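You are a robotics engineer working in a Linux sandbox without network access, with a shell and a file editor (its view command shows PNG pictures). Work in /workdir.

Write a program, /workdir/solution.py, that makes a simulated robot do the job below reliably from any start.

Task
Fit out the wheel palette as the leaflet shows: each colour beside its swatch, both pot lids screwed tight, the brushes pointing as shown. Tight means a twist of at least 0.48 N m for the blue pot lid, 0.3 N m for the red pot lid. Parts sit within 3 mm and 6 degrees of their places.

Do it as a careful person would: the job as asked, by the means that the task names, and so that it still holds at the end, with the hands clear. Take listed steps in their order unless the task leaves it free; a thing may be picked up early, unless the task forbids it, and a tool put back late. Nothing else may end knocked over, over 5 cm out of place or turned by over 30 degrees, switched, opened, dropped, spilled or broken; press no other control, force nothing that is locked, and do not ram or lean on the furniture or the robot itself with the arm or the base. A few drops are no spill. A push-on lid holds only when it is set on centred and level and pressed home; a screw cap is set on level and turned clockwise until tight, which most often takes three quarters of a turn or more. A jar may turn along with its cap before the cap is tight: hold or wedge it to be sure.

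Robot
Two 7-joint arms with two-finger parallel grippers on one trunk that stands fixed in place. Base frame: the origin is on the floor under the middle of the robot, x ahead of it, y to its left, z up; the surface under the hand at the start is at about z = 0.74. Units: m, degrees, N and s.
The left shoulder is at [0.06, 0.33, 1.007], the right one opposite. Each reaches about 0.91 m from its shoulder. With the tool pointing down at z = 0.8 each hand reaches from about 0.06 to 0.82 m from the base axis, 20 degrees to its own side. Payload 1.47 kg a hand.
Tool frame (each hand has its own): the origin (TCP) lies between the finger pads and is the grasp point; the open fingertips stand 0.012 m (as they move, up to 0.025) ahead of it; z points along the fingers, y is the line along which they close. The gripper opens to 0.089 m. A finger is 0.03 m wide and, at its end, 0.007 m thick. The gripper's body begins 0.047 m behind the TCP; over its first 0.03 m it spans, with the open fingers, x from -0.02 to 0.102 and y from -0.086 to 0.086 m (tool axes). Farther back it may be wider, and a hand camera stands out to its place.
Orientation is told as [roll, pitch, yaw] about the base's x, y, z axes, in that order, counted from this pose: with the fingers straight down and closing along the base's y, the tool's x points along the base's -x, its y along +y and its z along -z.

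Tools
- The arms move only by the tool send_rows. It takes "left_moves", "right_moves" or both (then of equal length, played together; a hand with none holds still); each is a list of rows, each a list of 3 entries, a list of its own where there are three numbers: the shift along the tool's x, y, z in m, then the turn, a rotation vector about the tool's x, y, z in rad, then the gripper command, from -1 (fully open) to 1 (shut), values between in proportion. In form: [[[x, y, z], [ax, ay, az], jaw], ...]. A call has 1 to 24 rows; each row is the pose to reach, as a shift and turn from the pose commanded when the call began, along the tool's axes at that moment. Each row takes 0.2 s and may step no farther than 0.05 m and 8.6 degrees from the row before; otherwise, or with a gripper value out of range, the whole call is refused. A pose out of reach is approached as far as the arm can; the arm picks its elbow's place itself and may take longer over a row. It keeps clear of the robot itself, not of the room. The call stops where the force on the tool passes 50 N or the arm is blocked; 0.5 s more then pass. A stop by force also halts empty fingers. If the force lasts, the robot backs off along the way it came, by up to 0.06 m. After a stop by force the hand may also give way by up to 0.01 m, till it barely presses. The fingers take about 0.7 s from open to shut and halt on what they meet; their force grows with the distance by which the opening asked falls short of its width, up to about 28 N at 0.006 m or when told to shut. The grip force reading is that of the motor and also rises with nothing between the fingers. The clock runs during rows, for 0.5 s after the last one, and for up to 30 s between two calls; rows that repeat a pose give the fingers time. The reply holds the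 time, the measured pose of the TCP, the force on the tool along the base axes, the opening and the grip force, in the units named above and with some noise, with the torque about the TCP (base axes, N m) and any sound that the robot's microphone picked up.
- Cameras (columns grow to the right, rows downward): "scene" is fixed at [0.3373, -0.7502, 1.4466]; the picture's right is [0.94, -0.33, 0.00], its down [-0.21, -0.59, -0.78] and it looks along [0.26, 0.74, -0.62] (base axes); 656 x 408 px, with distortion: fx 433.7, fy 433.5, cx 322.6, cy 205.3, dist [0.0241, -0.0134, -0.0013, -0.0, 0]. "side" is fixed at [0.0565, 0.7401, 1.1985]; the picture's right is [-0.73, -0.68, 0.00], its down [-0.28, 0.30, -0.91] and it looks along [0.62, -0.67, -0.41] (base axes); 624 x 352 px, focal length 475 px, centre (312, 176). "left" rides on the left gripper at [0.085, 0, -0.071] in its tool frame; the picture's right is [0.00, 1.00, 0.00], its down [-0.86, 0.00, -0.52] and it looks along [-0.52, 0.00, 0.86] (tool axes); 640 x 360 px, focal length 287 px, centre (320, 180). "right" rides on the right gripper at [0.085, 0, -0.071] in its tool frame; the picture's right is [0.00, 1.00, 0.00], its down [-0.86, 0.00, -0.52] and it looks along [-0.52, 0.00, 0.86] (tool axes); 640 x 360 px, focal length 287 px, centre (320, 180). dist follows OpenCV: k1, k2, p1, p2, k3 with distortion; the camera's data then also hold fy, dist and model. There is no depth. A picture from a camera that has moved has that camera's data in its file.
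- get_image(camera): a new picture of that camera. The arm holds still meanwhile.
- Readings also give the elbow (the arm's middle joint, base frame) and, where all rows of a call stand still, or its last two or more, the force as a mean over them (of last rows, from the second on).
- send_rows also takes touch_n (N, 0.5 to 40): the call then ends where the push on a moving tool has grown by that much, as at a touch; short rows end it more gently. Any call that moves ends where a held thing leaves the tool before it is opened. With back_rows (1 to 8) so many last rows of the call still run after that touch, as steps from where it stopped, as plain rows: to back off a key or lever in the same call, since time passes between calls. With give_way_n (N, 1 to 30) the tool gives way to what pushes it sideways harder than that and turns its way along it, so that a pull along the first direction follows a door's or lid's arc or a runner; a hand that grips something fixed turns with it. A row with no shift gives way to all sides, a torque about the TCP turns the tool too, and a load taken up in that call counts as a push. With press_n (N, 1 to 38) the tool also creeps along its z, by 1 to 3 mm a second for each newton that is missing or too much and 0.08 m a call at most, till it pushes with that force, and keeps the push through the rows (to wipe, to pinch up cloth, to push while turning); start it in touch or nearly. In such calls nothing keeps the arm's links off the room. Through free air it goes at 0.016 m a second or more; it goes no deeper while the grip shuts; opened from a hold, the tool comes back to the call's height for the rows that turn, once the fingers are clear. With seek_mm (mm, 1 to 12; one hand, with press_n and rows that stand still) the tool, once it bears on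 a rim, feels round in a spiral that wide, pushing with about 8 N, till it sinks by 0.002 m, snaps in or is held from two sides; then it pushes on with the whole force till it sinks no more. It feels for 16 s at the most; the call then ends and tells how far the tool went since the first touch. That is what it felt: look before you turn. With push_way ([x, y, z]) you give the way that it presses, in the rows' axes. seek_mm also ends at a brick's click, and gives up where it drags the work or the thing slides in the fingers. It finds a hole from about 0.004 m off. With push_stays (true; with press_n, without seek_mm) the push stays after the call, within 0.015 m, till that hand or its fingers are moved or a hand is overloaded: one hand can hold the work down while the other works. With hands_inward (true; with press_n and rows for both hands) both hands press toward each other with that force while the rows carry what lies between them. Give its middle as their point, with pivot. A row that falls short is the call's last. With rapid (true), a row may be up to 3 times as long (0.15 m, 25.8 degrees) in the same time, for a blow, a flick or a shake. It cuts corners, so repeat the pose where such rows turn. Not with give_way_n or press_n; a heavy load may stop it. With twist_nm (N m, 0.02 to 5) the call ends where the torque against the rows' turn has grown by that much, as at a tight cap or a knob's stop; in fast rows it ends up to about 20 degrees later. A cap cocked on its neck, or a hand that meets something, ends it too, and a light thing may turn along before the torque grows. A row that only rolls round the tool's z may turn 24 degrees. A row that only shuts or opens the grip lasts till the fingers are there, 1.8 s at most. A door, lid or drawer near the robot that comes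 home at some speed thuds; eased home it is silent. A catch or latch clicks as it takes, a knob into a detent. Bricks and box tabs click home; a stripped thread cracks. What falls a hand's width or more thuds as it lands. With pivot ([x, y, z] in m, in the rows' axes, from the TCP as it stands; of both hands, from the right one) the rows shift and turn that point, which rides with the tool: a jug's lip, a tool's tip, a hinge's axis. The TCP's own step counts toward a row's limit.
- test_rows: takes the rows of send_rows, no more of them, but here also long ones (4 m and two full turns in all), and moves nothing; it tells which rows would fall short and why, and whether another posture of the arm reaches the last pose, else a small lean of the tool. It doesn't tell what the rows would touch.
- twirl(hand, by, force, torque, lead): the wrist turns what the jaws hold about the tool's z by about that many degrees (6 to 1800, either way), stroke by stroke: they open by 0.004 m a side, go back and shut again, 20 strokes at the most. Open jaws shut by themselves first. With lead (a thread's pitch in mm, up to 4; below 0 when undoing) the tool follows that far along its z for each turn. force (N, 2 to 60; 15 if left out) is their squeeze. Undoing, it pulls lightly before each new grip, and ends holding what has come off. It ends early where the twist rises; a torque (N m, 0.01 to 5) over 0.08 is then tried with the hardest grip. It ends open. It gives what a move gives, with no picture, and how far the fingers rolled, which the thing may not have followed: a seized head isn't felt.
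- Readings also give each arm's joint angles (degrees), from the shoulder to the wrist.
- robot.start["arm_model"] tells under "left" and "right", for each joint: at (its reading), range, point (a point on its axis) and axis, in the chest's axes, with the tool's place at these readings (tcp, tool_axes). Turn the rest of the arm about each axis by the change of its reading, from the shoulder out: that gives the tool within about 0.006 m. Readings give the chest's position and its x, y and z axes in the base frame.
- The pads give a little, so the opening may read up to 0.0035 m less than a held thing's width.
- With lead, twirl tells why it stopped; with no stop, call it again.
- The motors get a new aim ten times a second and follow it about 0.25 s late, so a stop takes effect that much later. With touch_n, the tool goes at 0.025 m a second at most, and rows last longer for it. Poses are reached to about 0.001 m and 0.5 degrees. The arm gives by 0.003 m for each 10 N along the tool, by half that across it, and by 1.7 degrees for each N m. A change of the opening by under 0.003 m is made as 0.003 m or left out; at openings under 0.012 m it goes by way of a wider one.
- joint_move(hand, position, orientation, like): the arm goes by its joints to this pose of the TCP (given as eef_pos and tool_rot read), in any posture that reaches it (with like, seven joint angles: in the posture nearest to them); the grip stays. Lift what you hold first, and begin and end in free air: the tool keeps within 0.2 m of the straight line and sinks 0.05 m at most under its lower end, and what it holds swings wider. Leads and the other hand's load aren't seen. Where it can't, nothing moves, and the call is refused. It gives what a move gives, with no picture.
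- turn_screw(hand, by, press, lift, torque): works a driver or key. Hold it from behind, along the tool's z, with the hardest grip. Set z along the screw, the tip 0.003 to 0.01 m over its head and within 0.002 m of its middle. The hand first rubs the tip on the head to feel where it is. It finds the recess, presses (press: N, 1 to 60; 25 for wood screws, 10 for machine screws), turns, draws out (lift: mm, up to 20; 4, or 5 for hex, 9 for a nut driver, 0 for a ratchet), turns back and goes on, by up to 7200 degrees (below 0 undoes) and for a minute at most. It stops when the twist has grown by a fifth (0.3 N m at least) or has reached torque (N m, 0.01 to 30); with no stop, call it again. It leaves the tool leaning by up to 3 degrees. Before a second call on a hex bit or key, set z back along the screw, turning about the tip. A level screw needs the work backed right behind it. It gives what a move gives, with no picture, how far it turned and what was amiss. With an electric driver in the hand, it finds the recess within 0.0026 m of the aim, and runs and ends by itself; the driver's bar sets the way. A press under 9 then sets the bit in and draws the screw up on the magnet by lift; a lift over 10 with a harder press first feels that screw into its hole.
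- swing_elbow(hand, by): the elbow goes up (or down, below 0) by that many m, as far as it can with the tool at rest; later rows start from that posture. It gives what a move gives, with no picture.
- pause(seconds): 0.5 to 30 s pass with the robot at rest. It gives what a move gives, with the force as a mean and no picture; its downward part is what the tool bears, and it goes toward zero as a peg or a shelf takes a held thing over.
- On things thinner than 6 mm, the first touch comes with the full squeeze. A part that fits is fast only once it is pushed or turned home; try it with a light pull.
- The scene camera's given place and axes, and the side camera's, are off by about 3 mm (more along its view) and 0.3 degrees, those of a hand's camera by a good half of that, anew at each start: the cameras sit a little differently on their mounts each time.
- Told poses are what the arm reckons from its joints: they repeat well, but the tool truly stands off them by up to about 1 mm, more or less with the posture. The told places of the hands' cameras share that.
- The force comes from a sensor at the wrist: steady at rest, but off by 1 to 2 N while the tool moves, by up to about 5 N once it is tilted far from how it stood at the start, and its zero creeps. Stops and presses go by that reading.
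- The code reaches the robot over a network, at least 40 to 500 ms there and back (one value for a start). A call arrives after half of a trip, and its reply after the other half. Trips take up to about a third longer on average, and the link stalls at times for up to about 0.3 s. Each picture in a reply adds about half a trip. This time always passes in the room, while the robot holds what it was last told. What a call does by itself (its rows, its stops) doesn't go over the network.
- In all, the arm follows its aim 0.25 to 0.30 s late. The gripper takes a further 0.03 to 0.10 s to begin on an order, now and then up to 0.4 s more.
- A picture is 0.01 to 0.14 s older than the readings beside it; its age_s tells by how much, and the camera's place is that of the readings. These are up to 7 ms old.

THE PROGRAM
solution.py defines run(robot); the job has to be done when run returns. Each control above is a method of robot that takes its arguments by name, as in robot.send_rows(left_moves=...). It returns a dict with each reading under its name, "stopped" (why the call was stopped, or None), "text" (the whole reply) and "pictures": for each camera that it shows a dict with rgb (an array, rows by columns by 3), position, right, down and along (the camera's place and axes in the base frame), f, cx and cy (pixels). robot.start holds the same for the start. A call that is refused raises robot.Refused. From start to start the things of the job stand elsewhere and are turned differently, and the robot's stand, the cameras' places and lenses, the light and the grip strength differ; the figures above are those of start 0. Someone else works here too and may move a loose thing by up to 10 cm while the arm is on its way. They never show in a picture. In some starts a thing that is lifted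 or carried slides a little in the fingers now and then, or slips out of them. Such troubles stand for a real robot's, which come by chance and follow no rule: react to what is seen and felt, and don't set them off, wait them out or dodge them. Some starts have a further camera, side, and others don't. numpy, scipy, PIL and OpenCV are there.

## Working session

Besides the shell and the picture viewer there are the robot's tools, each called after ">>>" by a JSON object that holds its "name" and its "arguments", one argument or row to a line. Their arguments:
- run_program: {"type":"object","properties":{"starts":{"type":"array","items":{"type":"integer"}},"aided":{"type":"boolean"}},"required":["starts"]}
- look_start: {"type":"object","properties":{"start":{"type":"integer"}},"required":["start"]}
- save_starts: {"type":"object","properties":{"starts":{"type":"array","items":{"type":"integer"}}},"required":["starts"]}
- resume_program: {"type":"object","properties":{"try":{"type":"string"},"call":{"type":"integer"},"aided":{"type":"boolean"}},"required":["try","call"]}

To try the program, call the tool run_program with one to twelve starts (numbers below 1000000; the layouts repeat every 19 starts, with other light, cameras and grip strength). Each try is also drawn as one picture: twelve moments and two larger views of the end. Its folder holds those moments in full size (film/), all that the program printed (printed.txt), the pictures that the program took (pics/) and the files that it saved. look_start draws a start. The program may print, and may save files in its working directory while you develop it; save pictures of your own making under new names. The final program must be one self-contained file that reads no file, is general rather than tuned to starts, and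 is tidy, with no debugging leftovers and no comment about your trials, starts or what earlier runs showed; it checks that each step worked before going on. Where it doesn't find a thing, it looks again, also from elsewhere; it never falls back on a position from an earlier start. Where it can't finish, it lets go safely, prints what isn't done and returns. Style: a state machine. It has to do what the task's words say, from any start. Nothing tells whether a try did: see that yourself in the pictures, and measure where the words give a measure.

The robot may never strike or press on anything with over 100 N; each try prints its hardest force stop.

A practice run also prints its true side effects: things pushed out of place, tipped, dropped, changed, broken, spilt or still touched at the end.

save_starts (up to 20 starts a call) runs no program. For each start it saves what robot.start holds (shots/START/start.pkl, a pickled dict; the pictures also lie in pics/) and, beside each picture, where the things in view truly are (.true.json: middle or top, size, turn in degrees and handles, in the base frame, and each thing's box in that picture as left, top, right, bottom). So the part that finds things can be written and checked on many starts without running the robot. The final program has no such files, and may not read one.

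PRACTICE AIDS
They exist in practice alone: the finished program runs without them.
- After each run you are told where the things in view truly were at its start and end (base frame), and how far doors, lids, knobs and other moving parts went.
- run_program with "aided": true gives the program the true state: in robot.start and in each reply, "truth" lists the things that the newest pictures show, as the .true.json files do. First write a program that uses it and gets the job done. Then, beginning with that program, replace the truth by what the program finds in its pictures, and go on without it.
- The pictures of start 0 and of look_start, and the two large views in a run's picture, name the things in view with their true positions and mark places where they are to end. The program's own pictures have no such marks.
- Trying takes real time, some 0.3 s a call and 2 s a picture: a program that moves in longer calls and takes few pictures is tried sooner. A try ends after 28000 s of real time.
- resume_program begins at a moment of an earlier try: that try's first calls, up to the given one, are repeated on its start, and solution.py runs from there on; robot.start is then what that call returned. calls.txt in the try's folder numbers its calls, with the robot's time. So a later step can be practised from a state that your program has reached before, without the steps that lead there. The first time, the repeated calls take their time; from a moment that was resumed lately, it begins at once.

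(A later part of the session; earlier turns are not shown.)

```bash
cd /workdir && cat src/c_vision.py
```

```text
# ---------------------------------------------------------------------------- vision

LOCKED = 1e-7
MOUNT_SPREAD = (0.0015, 0.0015, 0.003, 0.15, 0.15, 0.15)
MARCH = np.geomspace(0.001, 0.08, 20)
OPEN_VIEW = Relief(0.0, [])


class Lens:
    """What is learnt about a hand camera: the error of its mount and its colour cast."""

    def __init__(self):
        self.mount = np.eye(4)
        self.cast = None


class View:
    """A hand camera's picture, with the table as white and the fingers masked."""

    def __init__(self, picture, lens, tool, width):
        self.lens, self.tool = lens, tool
        self.told = shift(*picture["position"])
        axes = np.column_stack([picture["right"], picture["down"], picture["along"]])
        self.told[:3, :3] = Rotation.from_matrix(axes).as_matrix()
        self.focal, self.centre = picture["f"], np.array([picture["cx"], picture["cy"]]) - 0.5

        rgb = picture["rgb"].astype(np.float32)
        grey = rgb.mean(axis=2)
        low, high = np.percentile(grey, (60, 90))
        white = np.median(rgb[(grey >= low) & (grey <= high)], axis=0)
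        if lens.cast is None:
            lens.cast = white / white.mean()
        self.image = rgb / (lens.cast * white.mean())
        light = cv2.GaussianBlur(self.image ** 2.2, (0, 0), 0.7)
        level = 1.6 * cv2.blur(cv2.dilate(light, np.ones((9, 9), np.uint8)), (3, 3)) + 0.05
        self.slopes = [cv2.Sobel(light, -1, 1 - k, k, scale=0.125) / level for k in (0, 1)]

        self.clear = np.zeros(grey.shape, np.uint8)
        self.clear[3:-3, 3:-3] = 1
        for side in (-1, 1):
            for section in ([(0, 0), (0.008, 0), (0.012, 0.036), (0, 0.036)],
                            [(0, 0.03), (0.012, 0.03), (0.04, 0.06), (0.05, 0.08), (-0.004, 0.08), (-0.004, 0.06)]):
                corners = [(x, side * (width / 2 + out), fingertip(width) - back)
                           for x in (-0.016, 0.016) for out, back in section]
                outline = cv2.convexHull(np.round(self.project(apply(tool, corners))).astype(np.int32))
                cv2.fillConvexPoly(self.clear, outline, 0)
        self.clear = cv2.erode(self.clear, np.ones((7, 7), np.uint8)).astype(np.float32)

    @property
    def camera(self):
        return self.told @ self.lens.mount

    @property
    def eye(self):
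        return self.camera[:3, 3]

    def project(self, points):
        local = apply(np.linalg.inv(self.camera), points)
        return self.focal * local[..., :2] / np.maximum(local[..., 2:], 1e-3) + self.centre

    @staticmethod
    def sample(image, pixels):
        pixels = np.atleast_2d(pixels).astype(np.float32)
        flat = pixels.ndim == 2
        values = cv2.remap(image, pixels[None] if flat else pixels, None, cv2.INTER_LINEAR)
        return values[0] if flat else values

    def shows(self, points):
        return self.sample(self.clear, self.project(points)) > 0.99

    def outline(self, edges_for, pose, relief, contains=None):
        """Those of a model's edges that nothing hides from this camera."""
        eye = apply(np.linalg.inv(pose), self.eye)
        edges = edges_for(eye)
        sight = edges[:, None, :3] + unit(eye - edges[:, :3])[:, None] * MARCH[:, None]
        world = apply(pose, sight)
        hidden = relief.height(world) > world[..., 2] + 0.0015
        if contains:
            hidden |= contains(sight)
        return edges[~hidden.any(axis=1) & self.shows(apply(pose, edges[:, :3]))]

    def crossings(self, edges, pose):
        """The points of a model's edges, and the picture's directions across them."""
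        points, tangents = apply(pose, edges[:, :3]), edges[:, 3:6] @ pose[:3, :3].T
        along = unit(self.project(points + 1e-5 * tangents) - self.project(points))
        return points, along[:, ::-1] * (1, -1)

    def strength(self, edges, probes, across):
        """How steeply the picture changes across each edge, at each of its probe pixels."""
        slope = sum(self.sample(self.slopes[k], probes) * across[:, k, None, None] for k in (0, 1))
        return np.sqrt(np.mean(slope ** 2, axis=2)) * (edges[:, 6:] * slope.sum(axis=2) >= 0)

    def match(self, edges, pose, reach):
        """Look across each model edge, up to `reach` pixels, for an edge in the picture.

        Gives the model's points, their gradients (pixels across the edge for each metre
        that they move), the offsets found in pixels and how distinct those edges are.
        """
        points, across = self.crossings(edges, pose)
        pixels, across = self.project(points)[:, None], across[:, None]
        gradients = dot(self.project(points[:, None] + 1e-5 * np.eye(3)) - pixels, across) / 1e-5
        offsets = np.arange(-reach - 0.5, reach + 0.6, 0.5)
        strength = self.strength(edges, pixels + offsets[:, None] * across, across[:, 0])
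        before, here, after = strength[:, :-2], strength[:, 1:-1], strength[:, 2:]
        distinct = distinctness(here) * (here > before) * (here >= after)
        merit = distinct * here ** 0.3 * np.exp(-0.7 * (offsets[1:-1] / reach) ** 2)
        best = np.arange(len(edges)), merit.argmax(axis=1)
        between = 0.25 * (after - before) / np.maximum(2 * here - before - after, 1e-6)
        return points, gradients, offsets[1:-1][best[1]] + np.clip(between[best], -0.25, 0.25), distinct[best]


def distinctness(strength):
    return strength ** 2 / (strength ** 2 + 0.03 ** 2)


def moments(gradients, levers):
    """Rows that take a shift and a turn in degrees to the pixels by which the edges move."""
    return np.hstack([gradients, np.radians(np.cross(levers, gradients))])


def trust(offsets, distinct, reach):
    """Robust weights of matched edges."""
    return distinct / (1 + (offsets / (0.3 * reach)) ** 2) / reach ** 2


def support(offsets, distinct):
    """The share of an outline that the picture bears out."""
    return float(np.mean(distinct * np.exp(-0.5 * (offsets / 0.9) ** 2))) if len(offsets) else 0.0


def on_level(slide, spin):
    """The spread of a pose that can only slide and spin on a level surface."""
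    return slide, slide, LOCKED, LOCKED, LOCKED, spin


def fit(edges_for, pose, views, relief, spread, reaches, contains=None, middle=(0, 0, 0), axes=np.eye(4)):
    """Fit a model's edges to the pictures; gives its pose and the support for it.

    `spread` is how far the pose may be off, as shifts along and turns about `axes`.
    """
    anchor = shift(*apply(pose, middle))
    anchor[:3, :3] = axes[:3, :3]
    relative, change = np.linalg.inv(anchor) @ pose, np.zeros(6)
    stiffness = np.diag(np.asarray(spread, float) ** -2.0)
    for count, reach in enumerate(reaches):
        if count % 3 == 0:
            outlines = [(view, view.outline(edges_for, pose, relief, contains)) for view in views]
            outlines = [(view, edges) for view, edges in outlines if len(edges) > 8]
        if not outlines:
            return pose, 0.0
        matches = [view.match(edges, pose, reach) for view, edges in outlines]
        points, gradients, offsets, distinct = map(np.concatenate, zip(*matches))
        rows = moments(gradients @ axes[:3, :3], (points - apply(pose, middle)) @ axes[:3, :3])
        step = np.zeros(6)
        for _ in range(3):
            weighted = rows.T * trust(offsets - rows @ step, distinct, reach)
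            step = np.linalg.solve(weighted @ rows + stiffness, weighted @ offsets - stiffness @ change)
        change += step
        pose = anchor @ shift(*change[:3]) @ turn(change[3:]) @ relative
    return pose, support(offsets - rows @ step, distinct)


def calibrate(palette, views, relief):
    """Fit the palette's pose and the mounts of both cameras together."""
    lenses = list(dict.fromkeys(view.lens for view in views))
    spread = np.concatenate([(0.02, 0.02, 0.0005, LOCKED, LOCKED, 5)] + [MOUNT_SPREAD] * len(lenses))
    stiffness, start, change = np.diag(spread ** -2.0), palette, np.zeros(len(spread))
    for reach in (10, 8, 7, 6, 5, 4, 3, 2, 2, 1.5, 1.5):
        normal, pull, supports = stiffness.copy(), -stiffness @ change, []
        for view in views:
            edges = view.outline(palette_edges, palette, relief)
            if len(edges) < 30:
                continue
            points, gradients, offsets, distinct = view.match(edges, palette, reach)
            rows, column = np.zeros((len(points), len(spread))), 6 + 6 * lenses.index(view.lens)
            rows[:, :6] = moments(gradients, points - palette[:3, 3])
            own = view.camera[:3, :3]
            rows[:, column:column + 6] = -moments(gradients @ own, (points - view.eye) @ own)
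            weighted = rows.T * trust(offsets, distinct, reach)
            information, demand = weighted @ rows, weighted @ offsets
            # The arm stands a little off its told pose, differently in each picture.
            own = slice(column, column + 6)
            wobble = np.diag(np.repeat([0.0004, 0.05], 3) ** -2.0)
            absorbed = information[:, own] @ np.linalg.inv(information[own, own] + wobble)
            normal += information - absorbed @ information[own]
            pull += demand - absorbed @ demand[own]
            supports.append(support(offsets, distinct))
        change += np.linalg.solve(normal, pull)
        palette = shift(*change[:3]) @ about(start[:3, 3], turn(change[3:6])) @ start
        for lens, error in zip(lenses, change[6:].reshape(-1, 6)):
            lens.mount = shift(*error[:3]) @ turn(error[3:])
    return palette, np.median(supports or [0.0])


def saturation(colour):
    return angle_between(np.asarray(colour), np.ones(3))


def colour_distance(colours, colour):
    """How far seen colours are from a known one, in spreads; light may vary much more than hue."""
    hue = angle_between(colours + 0.02, np.add(colour, 0.02))
    light = np.log((np.linalg.norm(colours, axis=-1) + 0.02) / np.linalg.norm(colour))
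    return np.hypot(hue / (3.5 + 0.12 * saturation(colour)), (light + 0.1) / 0.35)


def likeness(colours, colour):
    return np.exp(-0.5 * (colour_distance(colours, colour) / 1.5) ** 2).astype(np.float32)


class Mosaic:
    """The pictures joined into one map of a level plane."""
    CELL = 0.002

    def __init__(self, views, z, low=(0.2, -0.8), high=(0.96, 0.62)):
        xs, ys = (np.arange(first, last, self.CELL) for first, last in zip(low, high))
        self.points = grid(xs, ys, [z]).reshape(len(xs), len(ys), 3)
        total, weights = np.zeros(self.points.shape), np.full(self.points.shape[:2], 1e-9)
        for view in views:
            pixels, distance = view.project(self.points), np.linalg.norm(view.eye - self.points, axis=2)
            inside = view.sample(cv2.blur(view.clear, (15, 15)) * view.clear, pixels)
            weight = inside ** 4 * ((view.eye[2] - z) / distance) ** 8 * (0.3 / distance) ** 4
            total += weight[..., None] * view.sample(view.image, pixels)
            weights += weight
        self.seen = weights > 1e-4
        self.image = np.where(self.seen[..., None], total / weights[..., None], 1).astype(np.float32)

    def mean(self, values, offsets):
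        """For each cell, the mean of the values at these offsets from it."""
        cells = np.round(offsets[:, :2] / self.CELL).astype(int)
        span = abs(cells).max()
        kernel = np.zeros((2 * span + 1,) * 2, np.float32)
        np.add.at(kernel, tuple((cells + span).T), 1 / len(cells))
        return cv2.filter2D(values, -1, kernel)

    def best_pose(self, score_at, yaws):
        """The level pose that scores highest, given a map of scores for each yaw."""
        score, yaw = max(((score_at(turn(UP * yaw)), yaw) for yaw in yaws), key=lambda pair: pair[0].max())
        return shift(*self.points.reshape(-1, 3)[score.argmax()]) @ turn(UP * yaw), float(score.max())

    def peaks(self, score, allowed, count):
        """The cells of the highest local maxima."""
        score = (score * (allowed & self.seen)).astype(np.float32)
        cells = np.argwhere((score == cv2.dilate(score, np.ones((13, 13), np.uint8))) & (score > 0.005))
        return [tuple(cell) for cell in cells[np.argsort(-score[tuple(cells.T)])[:count]]]


def find_palette(views, z):
    """The palette's pose from the order of its swatches, or None."""
    mosaic = Mosaic(views, z)
    maps = {name: cv2.blur(likeness(mosaic.image, colour), (5, 5)) for name, colour in COLOURS.items()}

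    def score_at(spin):
        steps = {name: np.round(apply(spin, 0.05 * heading(angle))[:2] / mosaic.CELL).astype(int)
                 for name, angle in WHEEL.items()}
        return sum(np.roll(maps[name], -step, axis=(0, 1)) for name, step in steps.items()) / len(maps)

    pose, score = mosaic.best_pose(score_at, np.arange(0, 360, 4))
    note('palette score', score)  # dbg
    if score < 0.45:
        return None
    return fit(palette_edges, pose @ shift(*-HUB), views, OPEN_VIEW, on_level(0.01, 5), (8, 6, 5, 4, 3, 2))[0]


def find_mat(views, z, relief):
    """The mat's pose, or None."""
    mosaic = Mosaic(views, z)
    green = np.log(mosaic.image[..., 1] + 0.05) - np.log(mosaic.image[..., 0] + 0.05)
    green, border = np.clip(green, -0.05, 0.2), mat_edges(UP)
    inward = 0.008 * np.cross(UP, border[:, 3:6])

    def score_at(spin):
        return (mosaic.mean(green, apply(spin, border[:, :3] + inward))
                - mosaic.mean(green, apply(spin, border[:, :3] - inward)))

    pose, score = mosaic.best_pose(score_at, np.arange(-12, 13, 2))
    pose, quality = fit(mat_edges, pose, views, relief, on_level(0.01, 2), (8, 6, 4, 3, 2))
    note('mat', score, quality)  # dbg
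    return pose if score > 0.025 else None


def fit_part(shape, pose, views, relief, spread, reaches, axes=np.eye(4)):
    return fit(shape.edges, pose, views, relief, spread, reaches, shape.contains, shape.middle, axes)


def seen_colour(shape, pose, views):
    """The median colour of a part at this pose, or None if no picture shows it."""
    points = apply(pose, shape.skin)
    colours = np.vstack([view.sample(view.image, view.project(points))[view.shows(points)] for view in views])
    return np.median(colours, axis=0) if len(colours) > 3 else None


def best_views(views, point, count=4):
    """The pictures that show this point largest and from most nearly above."""
    showing = [view for view in views if view.shows(point + circle(0.012, count=4)).sum() > 2]
    return sorted(showing, key=lambda view: np.linalg.norm(view.eye - point) ** 2 / (view.eye - point)[2])[:count]


def tilt_of(shape, pose):
    """How far a part leans from the way in which it is fitted."""
    return abs(angle_between(pose[:3, 2], UP) - (90 if shape.lying else 0))


def levelled(shape, pose):
    axis = pose[:3, 2]
    return about(apply(pose, shape.middle), swing(axis, axis * (1, 1, 0) if shape.lying else UP)) @ pose


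def resting(shape, pose, floor):
    """This pose, moved up or down until its lowest point is at the floor's height."""
    return raised(pose, floor - apply(pose, shape.hull)[:, 2].min())


def round_seeds(part, mosaic, allowed):
    """Rough poses at which the mosaic has a round outline of the part's size about its colour."""
    shape, tones = part.shape, np.log(cv2.GaussianBlur(mosaic.image, (0, 0), 0.6) + 0.12)
    slopes = [cv2.Sobel(tones, -1, k, 1 - k, scale=0.125) for k in (0, 1)]
    roundness = 0.0
    for outward in circle(1.0, count=16):
        strength = np.sqrt(np.mean((slopes[0] * outward[0] + slopes[1] * outward[1]) ** 2, axis=2))
        edge = cv2.dilate(distinctness(strength).astype(np.float32), np.ones((3, 3), np.uint8))
        roundness += mosaic.mean(edge, outward[None] * shape.radius) / 16
    score = roundness ** 3 * mosaic.mean(likeness(mosaic.image, part.colour), shape.skin)
    return [shift(*mosaic.points[cell] - shape.middle) for cell in mosaic.peaks(score, allowed, 6)]


def bar_seeds(part, mosaic, allowed):
    """Rough poses of a brush, both ways round, from a bar of its handle's colour."""
    like, handle = likeness(mosaic.image, part.colour), np.outer(np.linspace(-0.064, 0.064, 33), UP)
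    spins = [turn(UP * yaw) @ turn((-90, 0, 0)) for yaw in range(0, 180, 4)]

    def score(spin):
        beside = [mosaic.mean(like, apply(spin, handle + (across, 0, 0))) for across in (-0.012, 0.012)]
        return mosaic.mean(like, apply(spin, handle)) - np.maximum(*beside)

    scores = np.array([score(spin) for spin in spins])
    return [shift(*mosaic.points[cell]) @ spins[scores[(..., *cell)].argmax()] @ turn((0, way, 0)) @ shift(z=0.0225)
            for cell in mosaic.peaks(scores.max(axis=0), allowed, 2) for way in (0, 180)]


def scan(shape, pose, views, relief, shifts):
    """Of these shifts of a pose, the one that lays its outline on the most edges."""
    total = np.zeros(len(shifts))
    for view in views:
        edges = view.outline(shape.edges, pose, relief, shape.contains)[::2]
        if len(edges) > 4:
            points, across = view.crossings(edges, pose)
            total += distinctness(view.strength(edges, view.project(points[:, None] + shifts), across)).sum(axis=0)
    return shift(*shifts[total.argmax()]) @ pose


def ground_gap(shape, pose, floor):
    """The least height of a part over the ground beneath it."""
    points = apply(pose, np.vstack([shape.hull * (k, k, 1) for k in (1.0, 0.75, 0.5, 0.25)]))
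    return float(np.min(points[:, 2] - floor.height(points)))


def match_part(part, seed, views, relief, floor):
    """Fit a part near a rough pose, level or else leaning; gives its pose and a score up to 1."""
    shape, middle = part.shape, apply(seed, part.shape.middle)
    views = best_views(views, middle)
    spin = 25 if shape.foot else LOCKED

    def attempt(pose, spread):
        pose, quality = fit_part(shape, pose, views, relief, spread, (5, 4, 3, 3, 2, 1.5))
        colour = seen_colour(shape, pose, views)
        if colour is None or not (shape.lying or -0.004 < ground_gap(shape, pose, floor) < 0.007):
            return pose, 0.0
        return pose, quality * float(likeness(colour, part.colour)) ** 0.3

    def best(attempts):
        return max(attempts, key=lambda result: result[1])

    steps = np.arange(-0.7, 0.71, 0.07) * max(shape.radius, 0.015) * (1.5 if shape.foot else 1)
    if shape.lying:
        shifts = grid(steps[::2] / 2, [0.0], steps * 1.5) @ seed[:3, :3].T
        return attempt(scan(shape, seed, views, relief, shifts), (0.01, 0.01, 0.01, 3, 3, 5))

    ground = floor.height(middle + np.vstack([np.zeros(3), circle(shape.radius, count=12)]))
    level = levelled(shape, seed)
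    starts = [scan(shape, resting(shape, level, height), views, relief, grid(steps, steps, [0.0]))
              for height in {ground[0], np.median(ground), ground.min(), ground.max()}]
    flat = best(attempt(start @ turn(UP * yaw), on_level(0.01, spin))
                for start in starts for yaw in ((0, 30, 60) if shape.foot else (0,)))
    steady = abs(floor.height(flat[0][:3, 3]) - flat[0][2, 3]) < 0.001
    if flat[1] > 0.6 and steady and np.ptp(ground) < 0.002:
        return flat

    leans = [rotation_of(seed @ np.linalg.inv(level)), *22 * heading(np.arange(0, 360, 60))]
    if flat[1] < 0.45:
        leans += [*90 * heading(np.arange(0, 360, 45))]
    base = shift(*middle - apply(flat[0], shape.middle)) @ flat[0]
    starts = [resting(shape, about(middle, turn(lean)) @ base, ground.min()) for lean in leans]
    leaning = best(attempt(scan(shape, start, views[:2], relief, grid(steps[4:-4:2], steps[4:-4:2], [0.0])),
                           (0.01, 0.01, 0.004, 12, 12, spin)) for start in starts)
    note('      flat %.2f steady %d lean %.2f tilt %.0f' % (flat[1], steady, leaning[1], tilt_of(shape, leaning[0])))  # dbg
    return leaning if leaning[1] > flat[1] + 0.09 * steady and tilt_of(shape, leaning[0]) > 6 else flat


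def find_part(world, part, views, low, high, on_plate):
    """The best match for a part within a rectangle of the table; gives a pose or None."""
    shape, relief, floor = part.shape, world.relief(without=part), world.relief(bare=True)
    height = {CUP: 0.028, BRUSH: 0.032, POT: 0.024}.get(shape, 0.019)
    mosaic = Mosaic(views, world.table + height + PLATE_THICKNESS * (on_plate and not shape.lying), low, high)
    margin = 0.0 if shape.lying else 0.008
    ground = floor.height(mosaic.points, margin)
    allowed = relief.height(mosaic.points, margin) <= ground
    allowed &= ground < world.table + (0.045 if on_plate else 0.016)
    found, score = None, 0.4
    for seed in (bar_seeds if shape.lying else round_seeds)(part, mosaic, allowed):
        pose, quality = match_part(part, seed, views, relief, floor)
        note('   seed', part.name, np.round(seed[:3, 3], 3), np.round(pose[:3, 3], 4), round(tilt_of(shape, pose)), round(quality, 2))  # dbg
        if quality > score and is_likeliest(world, part, pose, views):
            found, score = pose, quality
        if score > 0.55 and not shape.lying:
            break
    part.score = score  # dbg
    return found


def is_likeliest(world, part, pose, views):
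    """Whether no other part of the same shape has a colour nearer to that seen at this pose."""
    colour = seen_colour(part.shape, pose, best_views(views, apply(pose, part.shape.middle)))
    rivals = [other for other in world.parts if other.shape is part.shape]
    return colour is not None and min(rivals, key=lambda other: colour_distance(colour, other.colour)) is part



def local_palette(world, views):
    """The palette's pose as these pictures show it, or None if it isn't where it was."""
    pose, quality = fit(palette_edges, world.palette, views, world.relief(), on_level(0.002, 0.3), (4, 3, 3, 2, 1.5))
    note('   palette', round(quality, 2), np.round((pose - world.palette)[:2, 3] * 1e3, 1), round(bearing(pose[:3, 0]) - bearing(world.palette[:3, 0]), 2))  # dbg
    return pose if quality > 0.35 else None


def is_at(world, part, pose, views):
    """Whether these pictures bear out that the part has this pose."""
    shape = part.shape
    spread = (0.002, 0.002, 0.0007, 1.5, 1.5, 3 if shape.foot or shape.lying else LOCKED)
    fitted, quality = fit_part(shape, pose, views, world.relief(without=part), spread, (4, 3, 3, 2, 1.5))
    colour = seen_colour(shape, fitted, views)
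    offset = np.linalg.norm(apply(fitted, shape.middle) - apply(pose, shape.middle))
    note('   is_at', part.name, round(quality, 2), np.round((apply(fitted, shape.middle) - apply(pose, shape.middle)) * 1e3, 1), colour if colour is None else round(float(colour_distance(colour, part.colour)), 1))  # dbg
    return quality > 0.33 and offset < 0.003 and colour is not None and colour_distance(colour, part.colour) < 3.5


def update_parts(world, views, low, high, on_plate):
    """Within a rectangle of the table, look for the parts that are unknown or have left their poses."""
    for part in world.parts:
        if part.pose is not None and np.all((low < part.middle[:2]) & (part.middle[:2] < high)):
            showing = best_views(views, part.middle, 2)
            if showing and not is_at(world, part, part.pose, showing):
                part.pose = None
    for part in sorted(world.parts, key=lambda part: (part.shape is CAKE, -saturation(part.colour), part.colour[0])):
        if part.pose is None:
            pose = find_part(world, part, views, low, high, on_plate)
            world.put(part, pose, [] if pose is None else best_views(views, apply(pose, part.shape.middle)))
            note('   found', part.name, None if pose is None else (np.round(part.middle, 4), round(tilt_of(part.shape, pose)), round(part.score, 2), part.seated))  # dbg


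def fit_held(shape, expected, view, wobble):
    """The pose of a part in the fingers, which may have let it slide or turn between them."""
    across = unit(view.tool[:3, 1] * (1, 1, 0))
    axes = np.eye(4)
    axes[:3, :3] = np.column_stack([np.cross(across, UP), across, UP])
    spin, middle = 3 if shape.foot else LOCKED, apply(expected, shape.middle)
    kept = fit_part(shape, expected, [view], OPEN_VIEW, (0.002, 0.0003, 0.0005, LOCKED, wobble, spin), (4, 3, 3, 2, 1.5), axes)
    slides = apply(axes, grid(np.arange(-0.012, 0.0125, 0.001), [0.0], np.arange(-0.012, 0.0045, 0.001)))
    starts = [scan(shape, about(middle, turn(across * lean)) @ expected, [view], OPEN_VIEW, slides) for lean in (-12, 0, 12)]
    slid = max((fit_part(shape, start, [view], OPEN_VIEW, (0.004, 0.0003, 0.004, LOCKED, 8, spin), (3, 3, 2, 2, 1.5), axes)
                for start in starts), key=lambda result: result[1])
    note('   held', *[(round(q, 2), np.round((apply(p, shape.middle) - middle) @ axes[:3, :3] * 1e3, 1), np.round(rotation_of(p @ np.linalg.inv(expected)) @ axes[:3, :3], 1)) for p, q in (kept, slid)])  # dbg
    return slid[0] if slid[1] > kept[1] + 0.1 else kept[0]
```

```bash
cd /workdir && cat src/d_arm.py src/e_plan.py
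```

```text
# ---------------------------------------------------------------------------- arms

FULL_OPENING = 0.0888
UPPER_ARM, FOREARM, FOREARM_KINK = 0.2977, 0.3512, 12.75
WRIST_OFFSET, HAND_LENGTH = 0.076, 0.247
SHOULDER = (0.06, 0.33, 1.007)
WORK_REACH = 0.632
ROWS_PER_CALL = 20


def fingertip(opening):
    """How far the fingertips stand ahead of the TCP at this opening."""
    return np.sqrt(0.055 ** 2 - (opening / 2 - 0.0089) ** 2) - 0.03


class Arm:
    """One arm with its gripper and camera. `aim` follows the pose that the robot was told."""

    def __init__(self, robot, side):
        self.robot, self.side = robot, side
        self.sign = 1 if side == "left" else -1
        self.shoulder = np.multiply(SHOULDER, (1, self.sign, 1))
        self.reply = robot.start
        self.aim = self.pose
        self.opening = FULL_OPENING
        self.lens = Lens()

    def reading(self, name):
        return np.array(self.reply[f"{self.side}_{name}"], float)

    @property
    def pose(self):
        rotation = Rotation.from_euler("xyz", self.reading("tool_rot"), degrees=True)
        return shift(*self.reading("eef_pos")) @ turn(rotation.as_rotvec(degrees=True)) @ TOOL_DOWN

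    @property
    def width(self):
        return float(self.reading("width"))

    def twist_about(self, point):
        """The torque on the tool about the upright line through this point."""
        return float((self.reading("moment") + np.cross(self.reading("eef_pos") - point, self.reading("ft_force")))[2])

    def _wrist(self, position, axis):
        """The arm's stretch, the wrist's bend and the two tool directions that roll counts from."""
        line = position - HAND_LENGTH * axis - self.shoulder
        wrist = line - WRIST_OFFSET * unit(line - dot(line, axis)[..., None] * axis)
        stretch = np.linalg.norm(wrist, axis=-1)
        cosine = (stretch ** 2 + FOREARM ** 2 - UPPER_ARM ** 2) / (2 * stretch * FOREARM)
        dip = np.arccos(np.clip(cosine, -1, 1)) - np.arcsin(wrist[..., 2] / stretch)
        dip = (dip + np.radians(FOREARM_KINK))[..., None]
        outward = unit(line * (1, 1, 0))
        forearm = outward * np.cos(dip) - UP * np.sin(dip)
        ahead = unit(forearm - dot(forearm, axis)[..., None] * axis)
        bend = angle_between(forearm, axis) * np.sign(dot(ahead, outward))
        return stretch, bend, ahead, self.sign * np.cross(ahead, axis)

    def posture(self, poses):
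        """Stretch, wrist bend and roll; the last joint stops near rolls of 0 and 360."""
        stretch, bend, ahead, aside = self._wrist(poses[..., :3, 3], poses[..., :3, 2])
        facing = -poses[..., :3, 0]
        return stretch, bend, np.degrees(np.arctan2(dot(facing, aside), dot(facing, ahead))) % 360

    def compose(self, position, roll, axis=-UP):
        """The tool pose with this TCP, roll and finger direction."""
        position = np.asarray(position, float)
        _, _, ahead, aside = self._wrist(position, axis)
        across = -np.cos(np.radians(roll)) * ahead - np.sin(np.radians(roll)) * aside
        pose = shift(*position)
        pose[:3, :3] = np.column_stack([across, np.cross(axis, across), axis])
        return pose

    def strain(self, poses):
        """How awkward these poses are for the arm; infinite where it can't take them."""
        stretch, bend, roll = self.posture(poses)
        spare = np.minimum(roll, 360 - roll) * np.sin(np.radians(bend))
        cost = (np.maximum(stretch - 0.605, 0) / 0.02) ** 2
        cost = cost + (np.maximum(30 - spare, 0) / 15) ** 2 + (np.maximum(30 - bend, 0) / 12) ** 2
        return np.where((stretch < WORK_REACH) & (bend > 14) & (spare > 11), cost, np.inf)

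    def path(self, goal, stride=0.045):
        """Poses along the straight line to the goal; the roll goes the way that the wrist allows."""
        start = self.aim
        felt = self.reading("joint angles")[6] + 180
        first = felt + (self.posture(start)[2] - felt + 180) % 360 - 180
        last = self.posture(goal)[2]
        if abs((last - first + 180) % 360 - 180) < 10:
            last = first + (last - first + 180) % 360 - 180

        def poses(count):
            return [self.compose((1 - k) * start[:3, 3] + k * goal[:3, 3], (1 - k) * first + k * last,
                                 unit((1 - k) * start[:3, 2] + k * goal[:3, 2]))
                    for k in np.linspace(0, 1, count + 1)]

        trial = poses(12)
        steps = np.linalg.norm([difference(a, b) for a, b in zip(trial, trial[1:])], axis=2)
        return poses(max(1, int(np.ceil(12 * np.max(steps / (stride, 7.8))))))[1:]

    def follow(self, poses, **options):
        """Play these poses as rows. Tells whether the last one was reached without a stop."""
        jaw = float(np.clip(1 - 2 * self.opening / FULL_OPENING, -1, 1))
        for first in range(0, len(poses), ROWS_PER_CALL):
            batch = poses[first:first + ROWS_PER_CALL]
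            steps = [difference(self.aim, pose) for pose in batch]
            rows = [[move.tolist(), np.radians(spin).tolist(), jaw] for move, spin in steps]
            self.reply = self.robot.send_rows(**{f"{self.side}_moves": rows}, **options)
            trace(self, batch, options)  # dbg
            miss, twist = np.linalg.norm(difference(batch[-1], self.pose), axis=1)
            if "on the row" in (self.reply["stopped"] or ""):
                line = unit((batch[-1] - self.aim)[:3, 3])
                self.aim = shift(*line * dot((self.pose - self.aim)[:3, 3], line)) @ self.aim
                return False
            if self.reply["stopped"] or miss > 0.005 or twist > 3:
                self.aim = self.pose
                return False
            self.aim = batch[-1]
        return True

    def move(self, goal, stride=0.045, **options):
        return self.follow(self.path(goal, stride), **options)

    def settle_at(self, goal, **options):
        """Move through free air and come to rest; the reading then corrects the drift of `aim`."""
        if not self.follow(self.path(goal) + [goal, goal], **options):
            return False
        move, spin = difference(self.aim, self.pose)
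        self.aim = self.aim @ shift(*0.4 * move) @ turn(0.4 * spin)
        return True

    def set_opening(self, opening):
        self.opening = min(opening, FULL_OPENING)
        self.follow([self.aim])

    def look(self):
        reply = self.robot.get_image(camera=self.side)
        picture = reply["pictures"][self.side]
        record(self, picture, reply)  # dbg
        return View(picture, self.lens, self.pose, self.width)

    def viewpoint(self, point, roll, height):
        """A pose from which the camera looks down on the point, or the nearest one in reach."""
        position = np.array([point[0], point[1], height])
        position += (0.06 - 0.3 * (height - point[2])) * -self.compose(position, roll)[:3, 0]
        while self.posture(self.compose(position, roll))[0] > WORK_REACH - 0.01:
            position -= 0.005 * unit((position - self.shoulder) * (1, 1, 0))
        return self.compose(position, roll)


# ---------------------------------------------------------------------------- planning

PICK_PLAY, PLACE_PLAY = 0.010, 0.005    # how much wider than a part the fingers open
TRAVEL_HEIGHT = 0.063                   # over the table; clear of any loose part


def gripper_points(width, play):
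    """Points on the underside of the gripper as it opens from this width by the play."""
    ends = [(width / 2, 0.0), ((width + play) / 2 + 0.002, 0.0)]
    flank = [((width + play) / 2 + out, back)
             for out, back in ((0.007, 0.0), (0.0085, 0.017), (0.01, 0.035), (0.02, 0.046), (0.033, 0.057))]
    fingers = [(x, side * y, fingertip(width) - back)
               for x in np.linspace(-0.015, 0.015, 5) for side in (-1, 1) for y, back in ends + flank]
    half = (width + play) / 2 + 0.042
    body = grid(np.linspace(-0.02, 0.102, 7), np.linspace(-half, half, 7), [-0.047])
    return np.vstack([fingers, body, grid([-0.05], (-0.04, 0.0, 0.04), (-0.08, -0.11, -0.14))])


def carried(poses, points):
    return np.einsum("nij,kj->nki", poses[:, :3, :3], points) + poses[:, None, :3, 3]


def headroom(poses, points, relief, margin):
    """For each tool pose, the least height of the tool's points over the relief."""
    world = carried(poses, points)
    return np.min(world[..., 2] - relief.height(world, margin), axis=1)


def lift_for(poses, points, relief, table):
    """How far these tool poses must be raised for the tool's points to pass over everything."""
    world = carried(np.array(poses), points)
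    floor = np.maximum(relief.height(world, 0.008) + 0.012, table + TRAVEL_HEIGHT)
    return max(0.0, float(np.max(floor - world[..., 2])))


def grasps_of(shape):
    """Tool poses on a part in its own frame, and their costs."""
    poses, costs = [], []
    for rank, grip in enumerate(shape.grips):
        for lean in np.arange(-30, 31, 5) if shape.lying else np.arange(-75, 76, 5):
            if shape.lying:
                tips = [shift(z=BRUSH_GRIP) @ turn((0, lean + way, 0)) @ TOOL_DOWN @ shift(z=grip) for way in (90, -90)]
            else:   # a leaning finger holds the part near its lower corner
                tip = shift(z=grip) @ turn((0, lean, 0)) @ TOOL_DOWN @ shift(x=0.007 * np.clip(lean / 20, -1, 1))
                tips = [turn(UP * spin) @ tip for spin in (range(0, 90, 5) if shape.foot else (0,))]
            poses += [tip @ shift(z=-fingertip(shape.grip_width)) for tip in tips]
            costs += [1.2 * rank + (lean / 15) ** 2] * len(tips)
    return np.array(poses), np.array(costs)


def spins_of(shape):
    """The turns about a part's axis that leave it looking the same."""
    return np.array([turn(UP * spin) for spin in range(0, 360, 90 if shape.foot else 5)])


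def pose_costs(arm, shape, poses, relief, picking):
    """What it costs the arm to pick or place a part with these tool poses; infinite if it can't."""
    flat = poses.reshape(-1, 4, 4)
    tilt = angle_between(flat[:, :3, 2], -UP)
    costs = np.maximum(arm.strain(flat), arm.strain(raised(flat, 0.045))) + (tilt / 25) ** 2
    costs += abs(arm.posture(flat)[2] - 80) / 400 + (flat[:, 2, 1] / 0.2) ** 2
    costs[tilt > 55] = np.inf
    points = gripper_points(shape.grip_width, PICK_PLAY if picking else PLACE_PLAY)
    left = np.isfinite(costs)
    for margin, room, fine in ((0.001, 0.0008, np.inf), (0.002, 0.001, 3.0), (0.004 + 0.002 * picking, 0.0018, 1.5)):
        if left.any():
            costs[left] += np.where(headroom(flat[left], points, relief, margin) < room, fine, 0.0)
    return costs.reshape(poses.shape[:-2])


def cheapest_spins(arm, shape, pose, grasps, relief, picking):
    """For each grasp, the cheapest tool pose on a part that has this pose, and its cost."""
    poses = pose @ spins_of(shape)[None] @ grasps[:, None]
    costs = pose_costs(arm, shape, poses, relief, picking)
    best = np.arange(len(grasps)), costs.argmin(axis=1)
    return poses[best], costs[best]


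@dataclass
class Transfer:
    """One arm's way of taking a part and putting it down."""
    arm: Arm
    pick: np.ndarray
    place: np.ndarray
    goal: np.ndarray          # the part's pose afterwards
    cost: float
    final: bool = True        # the goal is the part's place on the palette


def plan_transfer(arms, shape, start, goal, relief):
    """The cheapest way of taking a part from one pose to another, or None."""
    grasps, grasp_costs = grasps_of(shape)
    best = None
    for arm in arms:
        picks, pick_costs = cheapest_spins(arm, shape, start, grasps, relief, True)
        usable = np.isfinite(pick_costs)
        if usable.any():
            places, place_costs = cheapest_spins(arm, shape, goal, grasps[usable], relief, False)
            costs = (grasp_costs + pick_costs)[usable] + place_costs
            k = costs.argmin()
            if costs[k] < (best.cost if best else np.inf):
                best = Transfer(arm, picks[usable][k], places[k], goal, costs[k])
    return best


def place_for(arm, shape, held, goal, relief):
    """The tool pose that brings a held part to the goal with little turning, or None."""
    poses = goal @ spins_of(shape) @ np.linalg.inv(held)
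    turning = np.array([np.linalg.norm(difference(arm.aim, pose)[1]) for pose in poses])
    costs = pose_costs(arm, shape, poses, relief, False) + np.minimum(turning / 5, 2 + turning / 200)
    return poses[costs.argmin()] if np.isfinite(costs.min()) else None


def free_spots(world, part, relief, near):
    """Poses on clear, level ground where the part may wait, the nearest to these points first."""
    shape = part.shape
    points = apply(world.mat, grid(np.arange(-0.27, 0.12, 0.02), np.arange(-0.36, 0.37, 0.02), [0.0]))
    points[:, 2] = relief.height(points)
    detour = sum(np.linalg.norm(points - point, axis=1) for point in near) + 0.3 * abs(points[:, 0] - 0.5)
    spots = []
    for point in points[np.argsort(detour)]:
        for yaw in (0, 90, 180, 270) if shape.lying else (0,):
            pose = shift(*point) @ turn(UP * yaw) @ turn((-90 * shape.lying, 0, 0))
            heights = apply(pose, np.vstack([shape.hull, np.outer(np.linspace(shape.z[0], shape.z[-1], 12), UP)]))
            level = np.ptp(relief.height(heights + circle(0.008, count=4)[:, None])) < 0.001
            if level and point[2] < world.table + 0.01 and relief.height(heights, 0.025).max() < world.table + 0.01:
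                if all(np.linalg.norm(point - spot[:3, 3]) > 0.05 or yaw for spot in spots):
                    spots.append(resting(shape, pose, point[2]))
        if len(spots) >= 16:
            break
    return spots


def plan_part(arms, world, part):
    """The next transfer of a part: to its place, or by way of a free spot if that is much easier."""
    shape, relief, goal = part.shape, world.relief(without=part), world.goal(part)
    best = plan_transfer(arms, shape, part.pose, goal, relief)
    lowest = best.cost if best else np.inf
    if lowest > 9 and world.mat is not None:
        for spot in free_spots(world, part, relief, (part.middle, goal[:3, 3])):
            first = plan_transfer(arms, shape, part.pose, spot, relief)
            second = first and plan_transfer(arms, shape, spot, goal, relief)
            if second and first.cost / 2 + second.cost + 4 < lowest:
                best, lowest, first.final = first, first.cost / 2 + second.cost + 4, False
                if lowest < 9:
                    break
    return best


def plan_stroke(arms, lid, relief):
    """The arm and the tool poses, 5 degrees apart, for the best clockwise stroke on a lid."""
    grasps, grasp_costs = grasps_of(lid.shape)
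    poses = lid.pose @ spins_of(lid.shape)[None, ::-1] @ grasps[:, None]
    best, lowest = None, np.inf
    for arm in arms:
        costs = pose_costs(arm, lid.shape, poses, relief, True) + grasp_costs[:, None]
        costs[abs(arm.posture(poses)[2] - 180) > 150] = np.inf
        for steps in (24, 18, 12, 8):
            worst = np.max([np.roll(costs, -k, axis=1) for k in range(steps + 1)], axis=0) + 48 / steps
            grasp, first = np.unravel_index(worst.argmin(), worst.shape)
            if worst.min() < lowest:
                best, lowest = (arm, poses[grasp, first], 5 * steps), worst.min()
    return best
```

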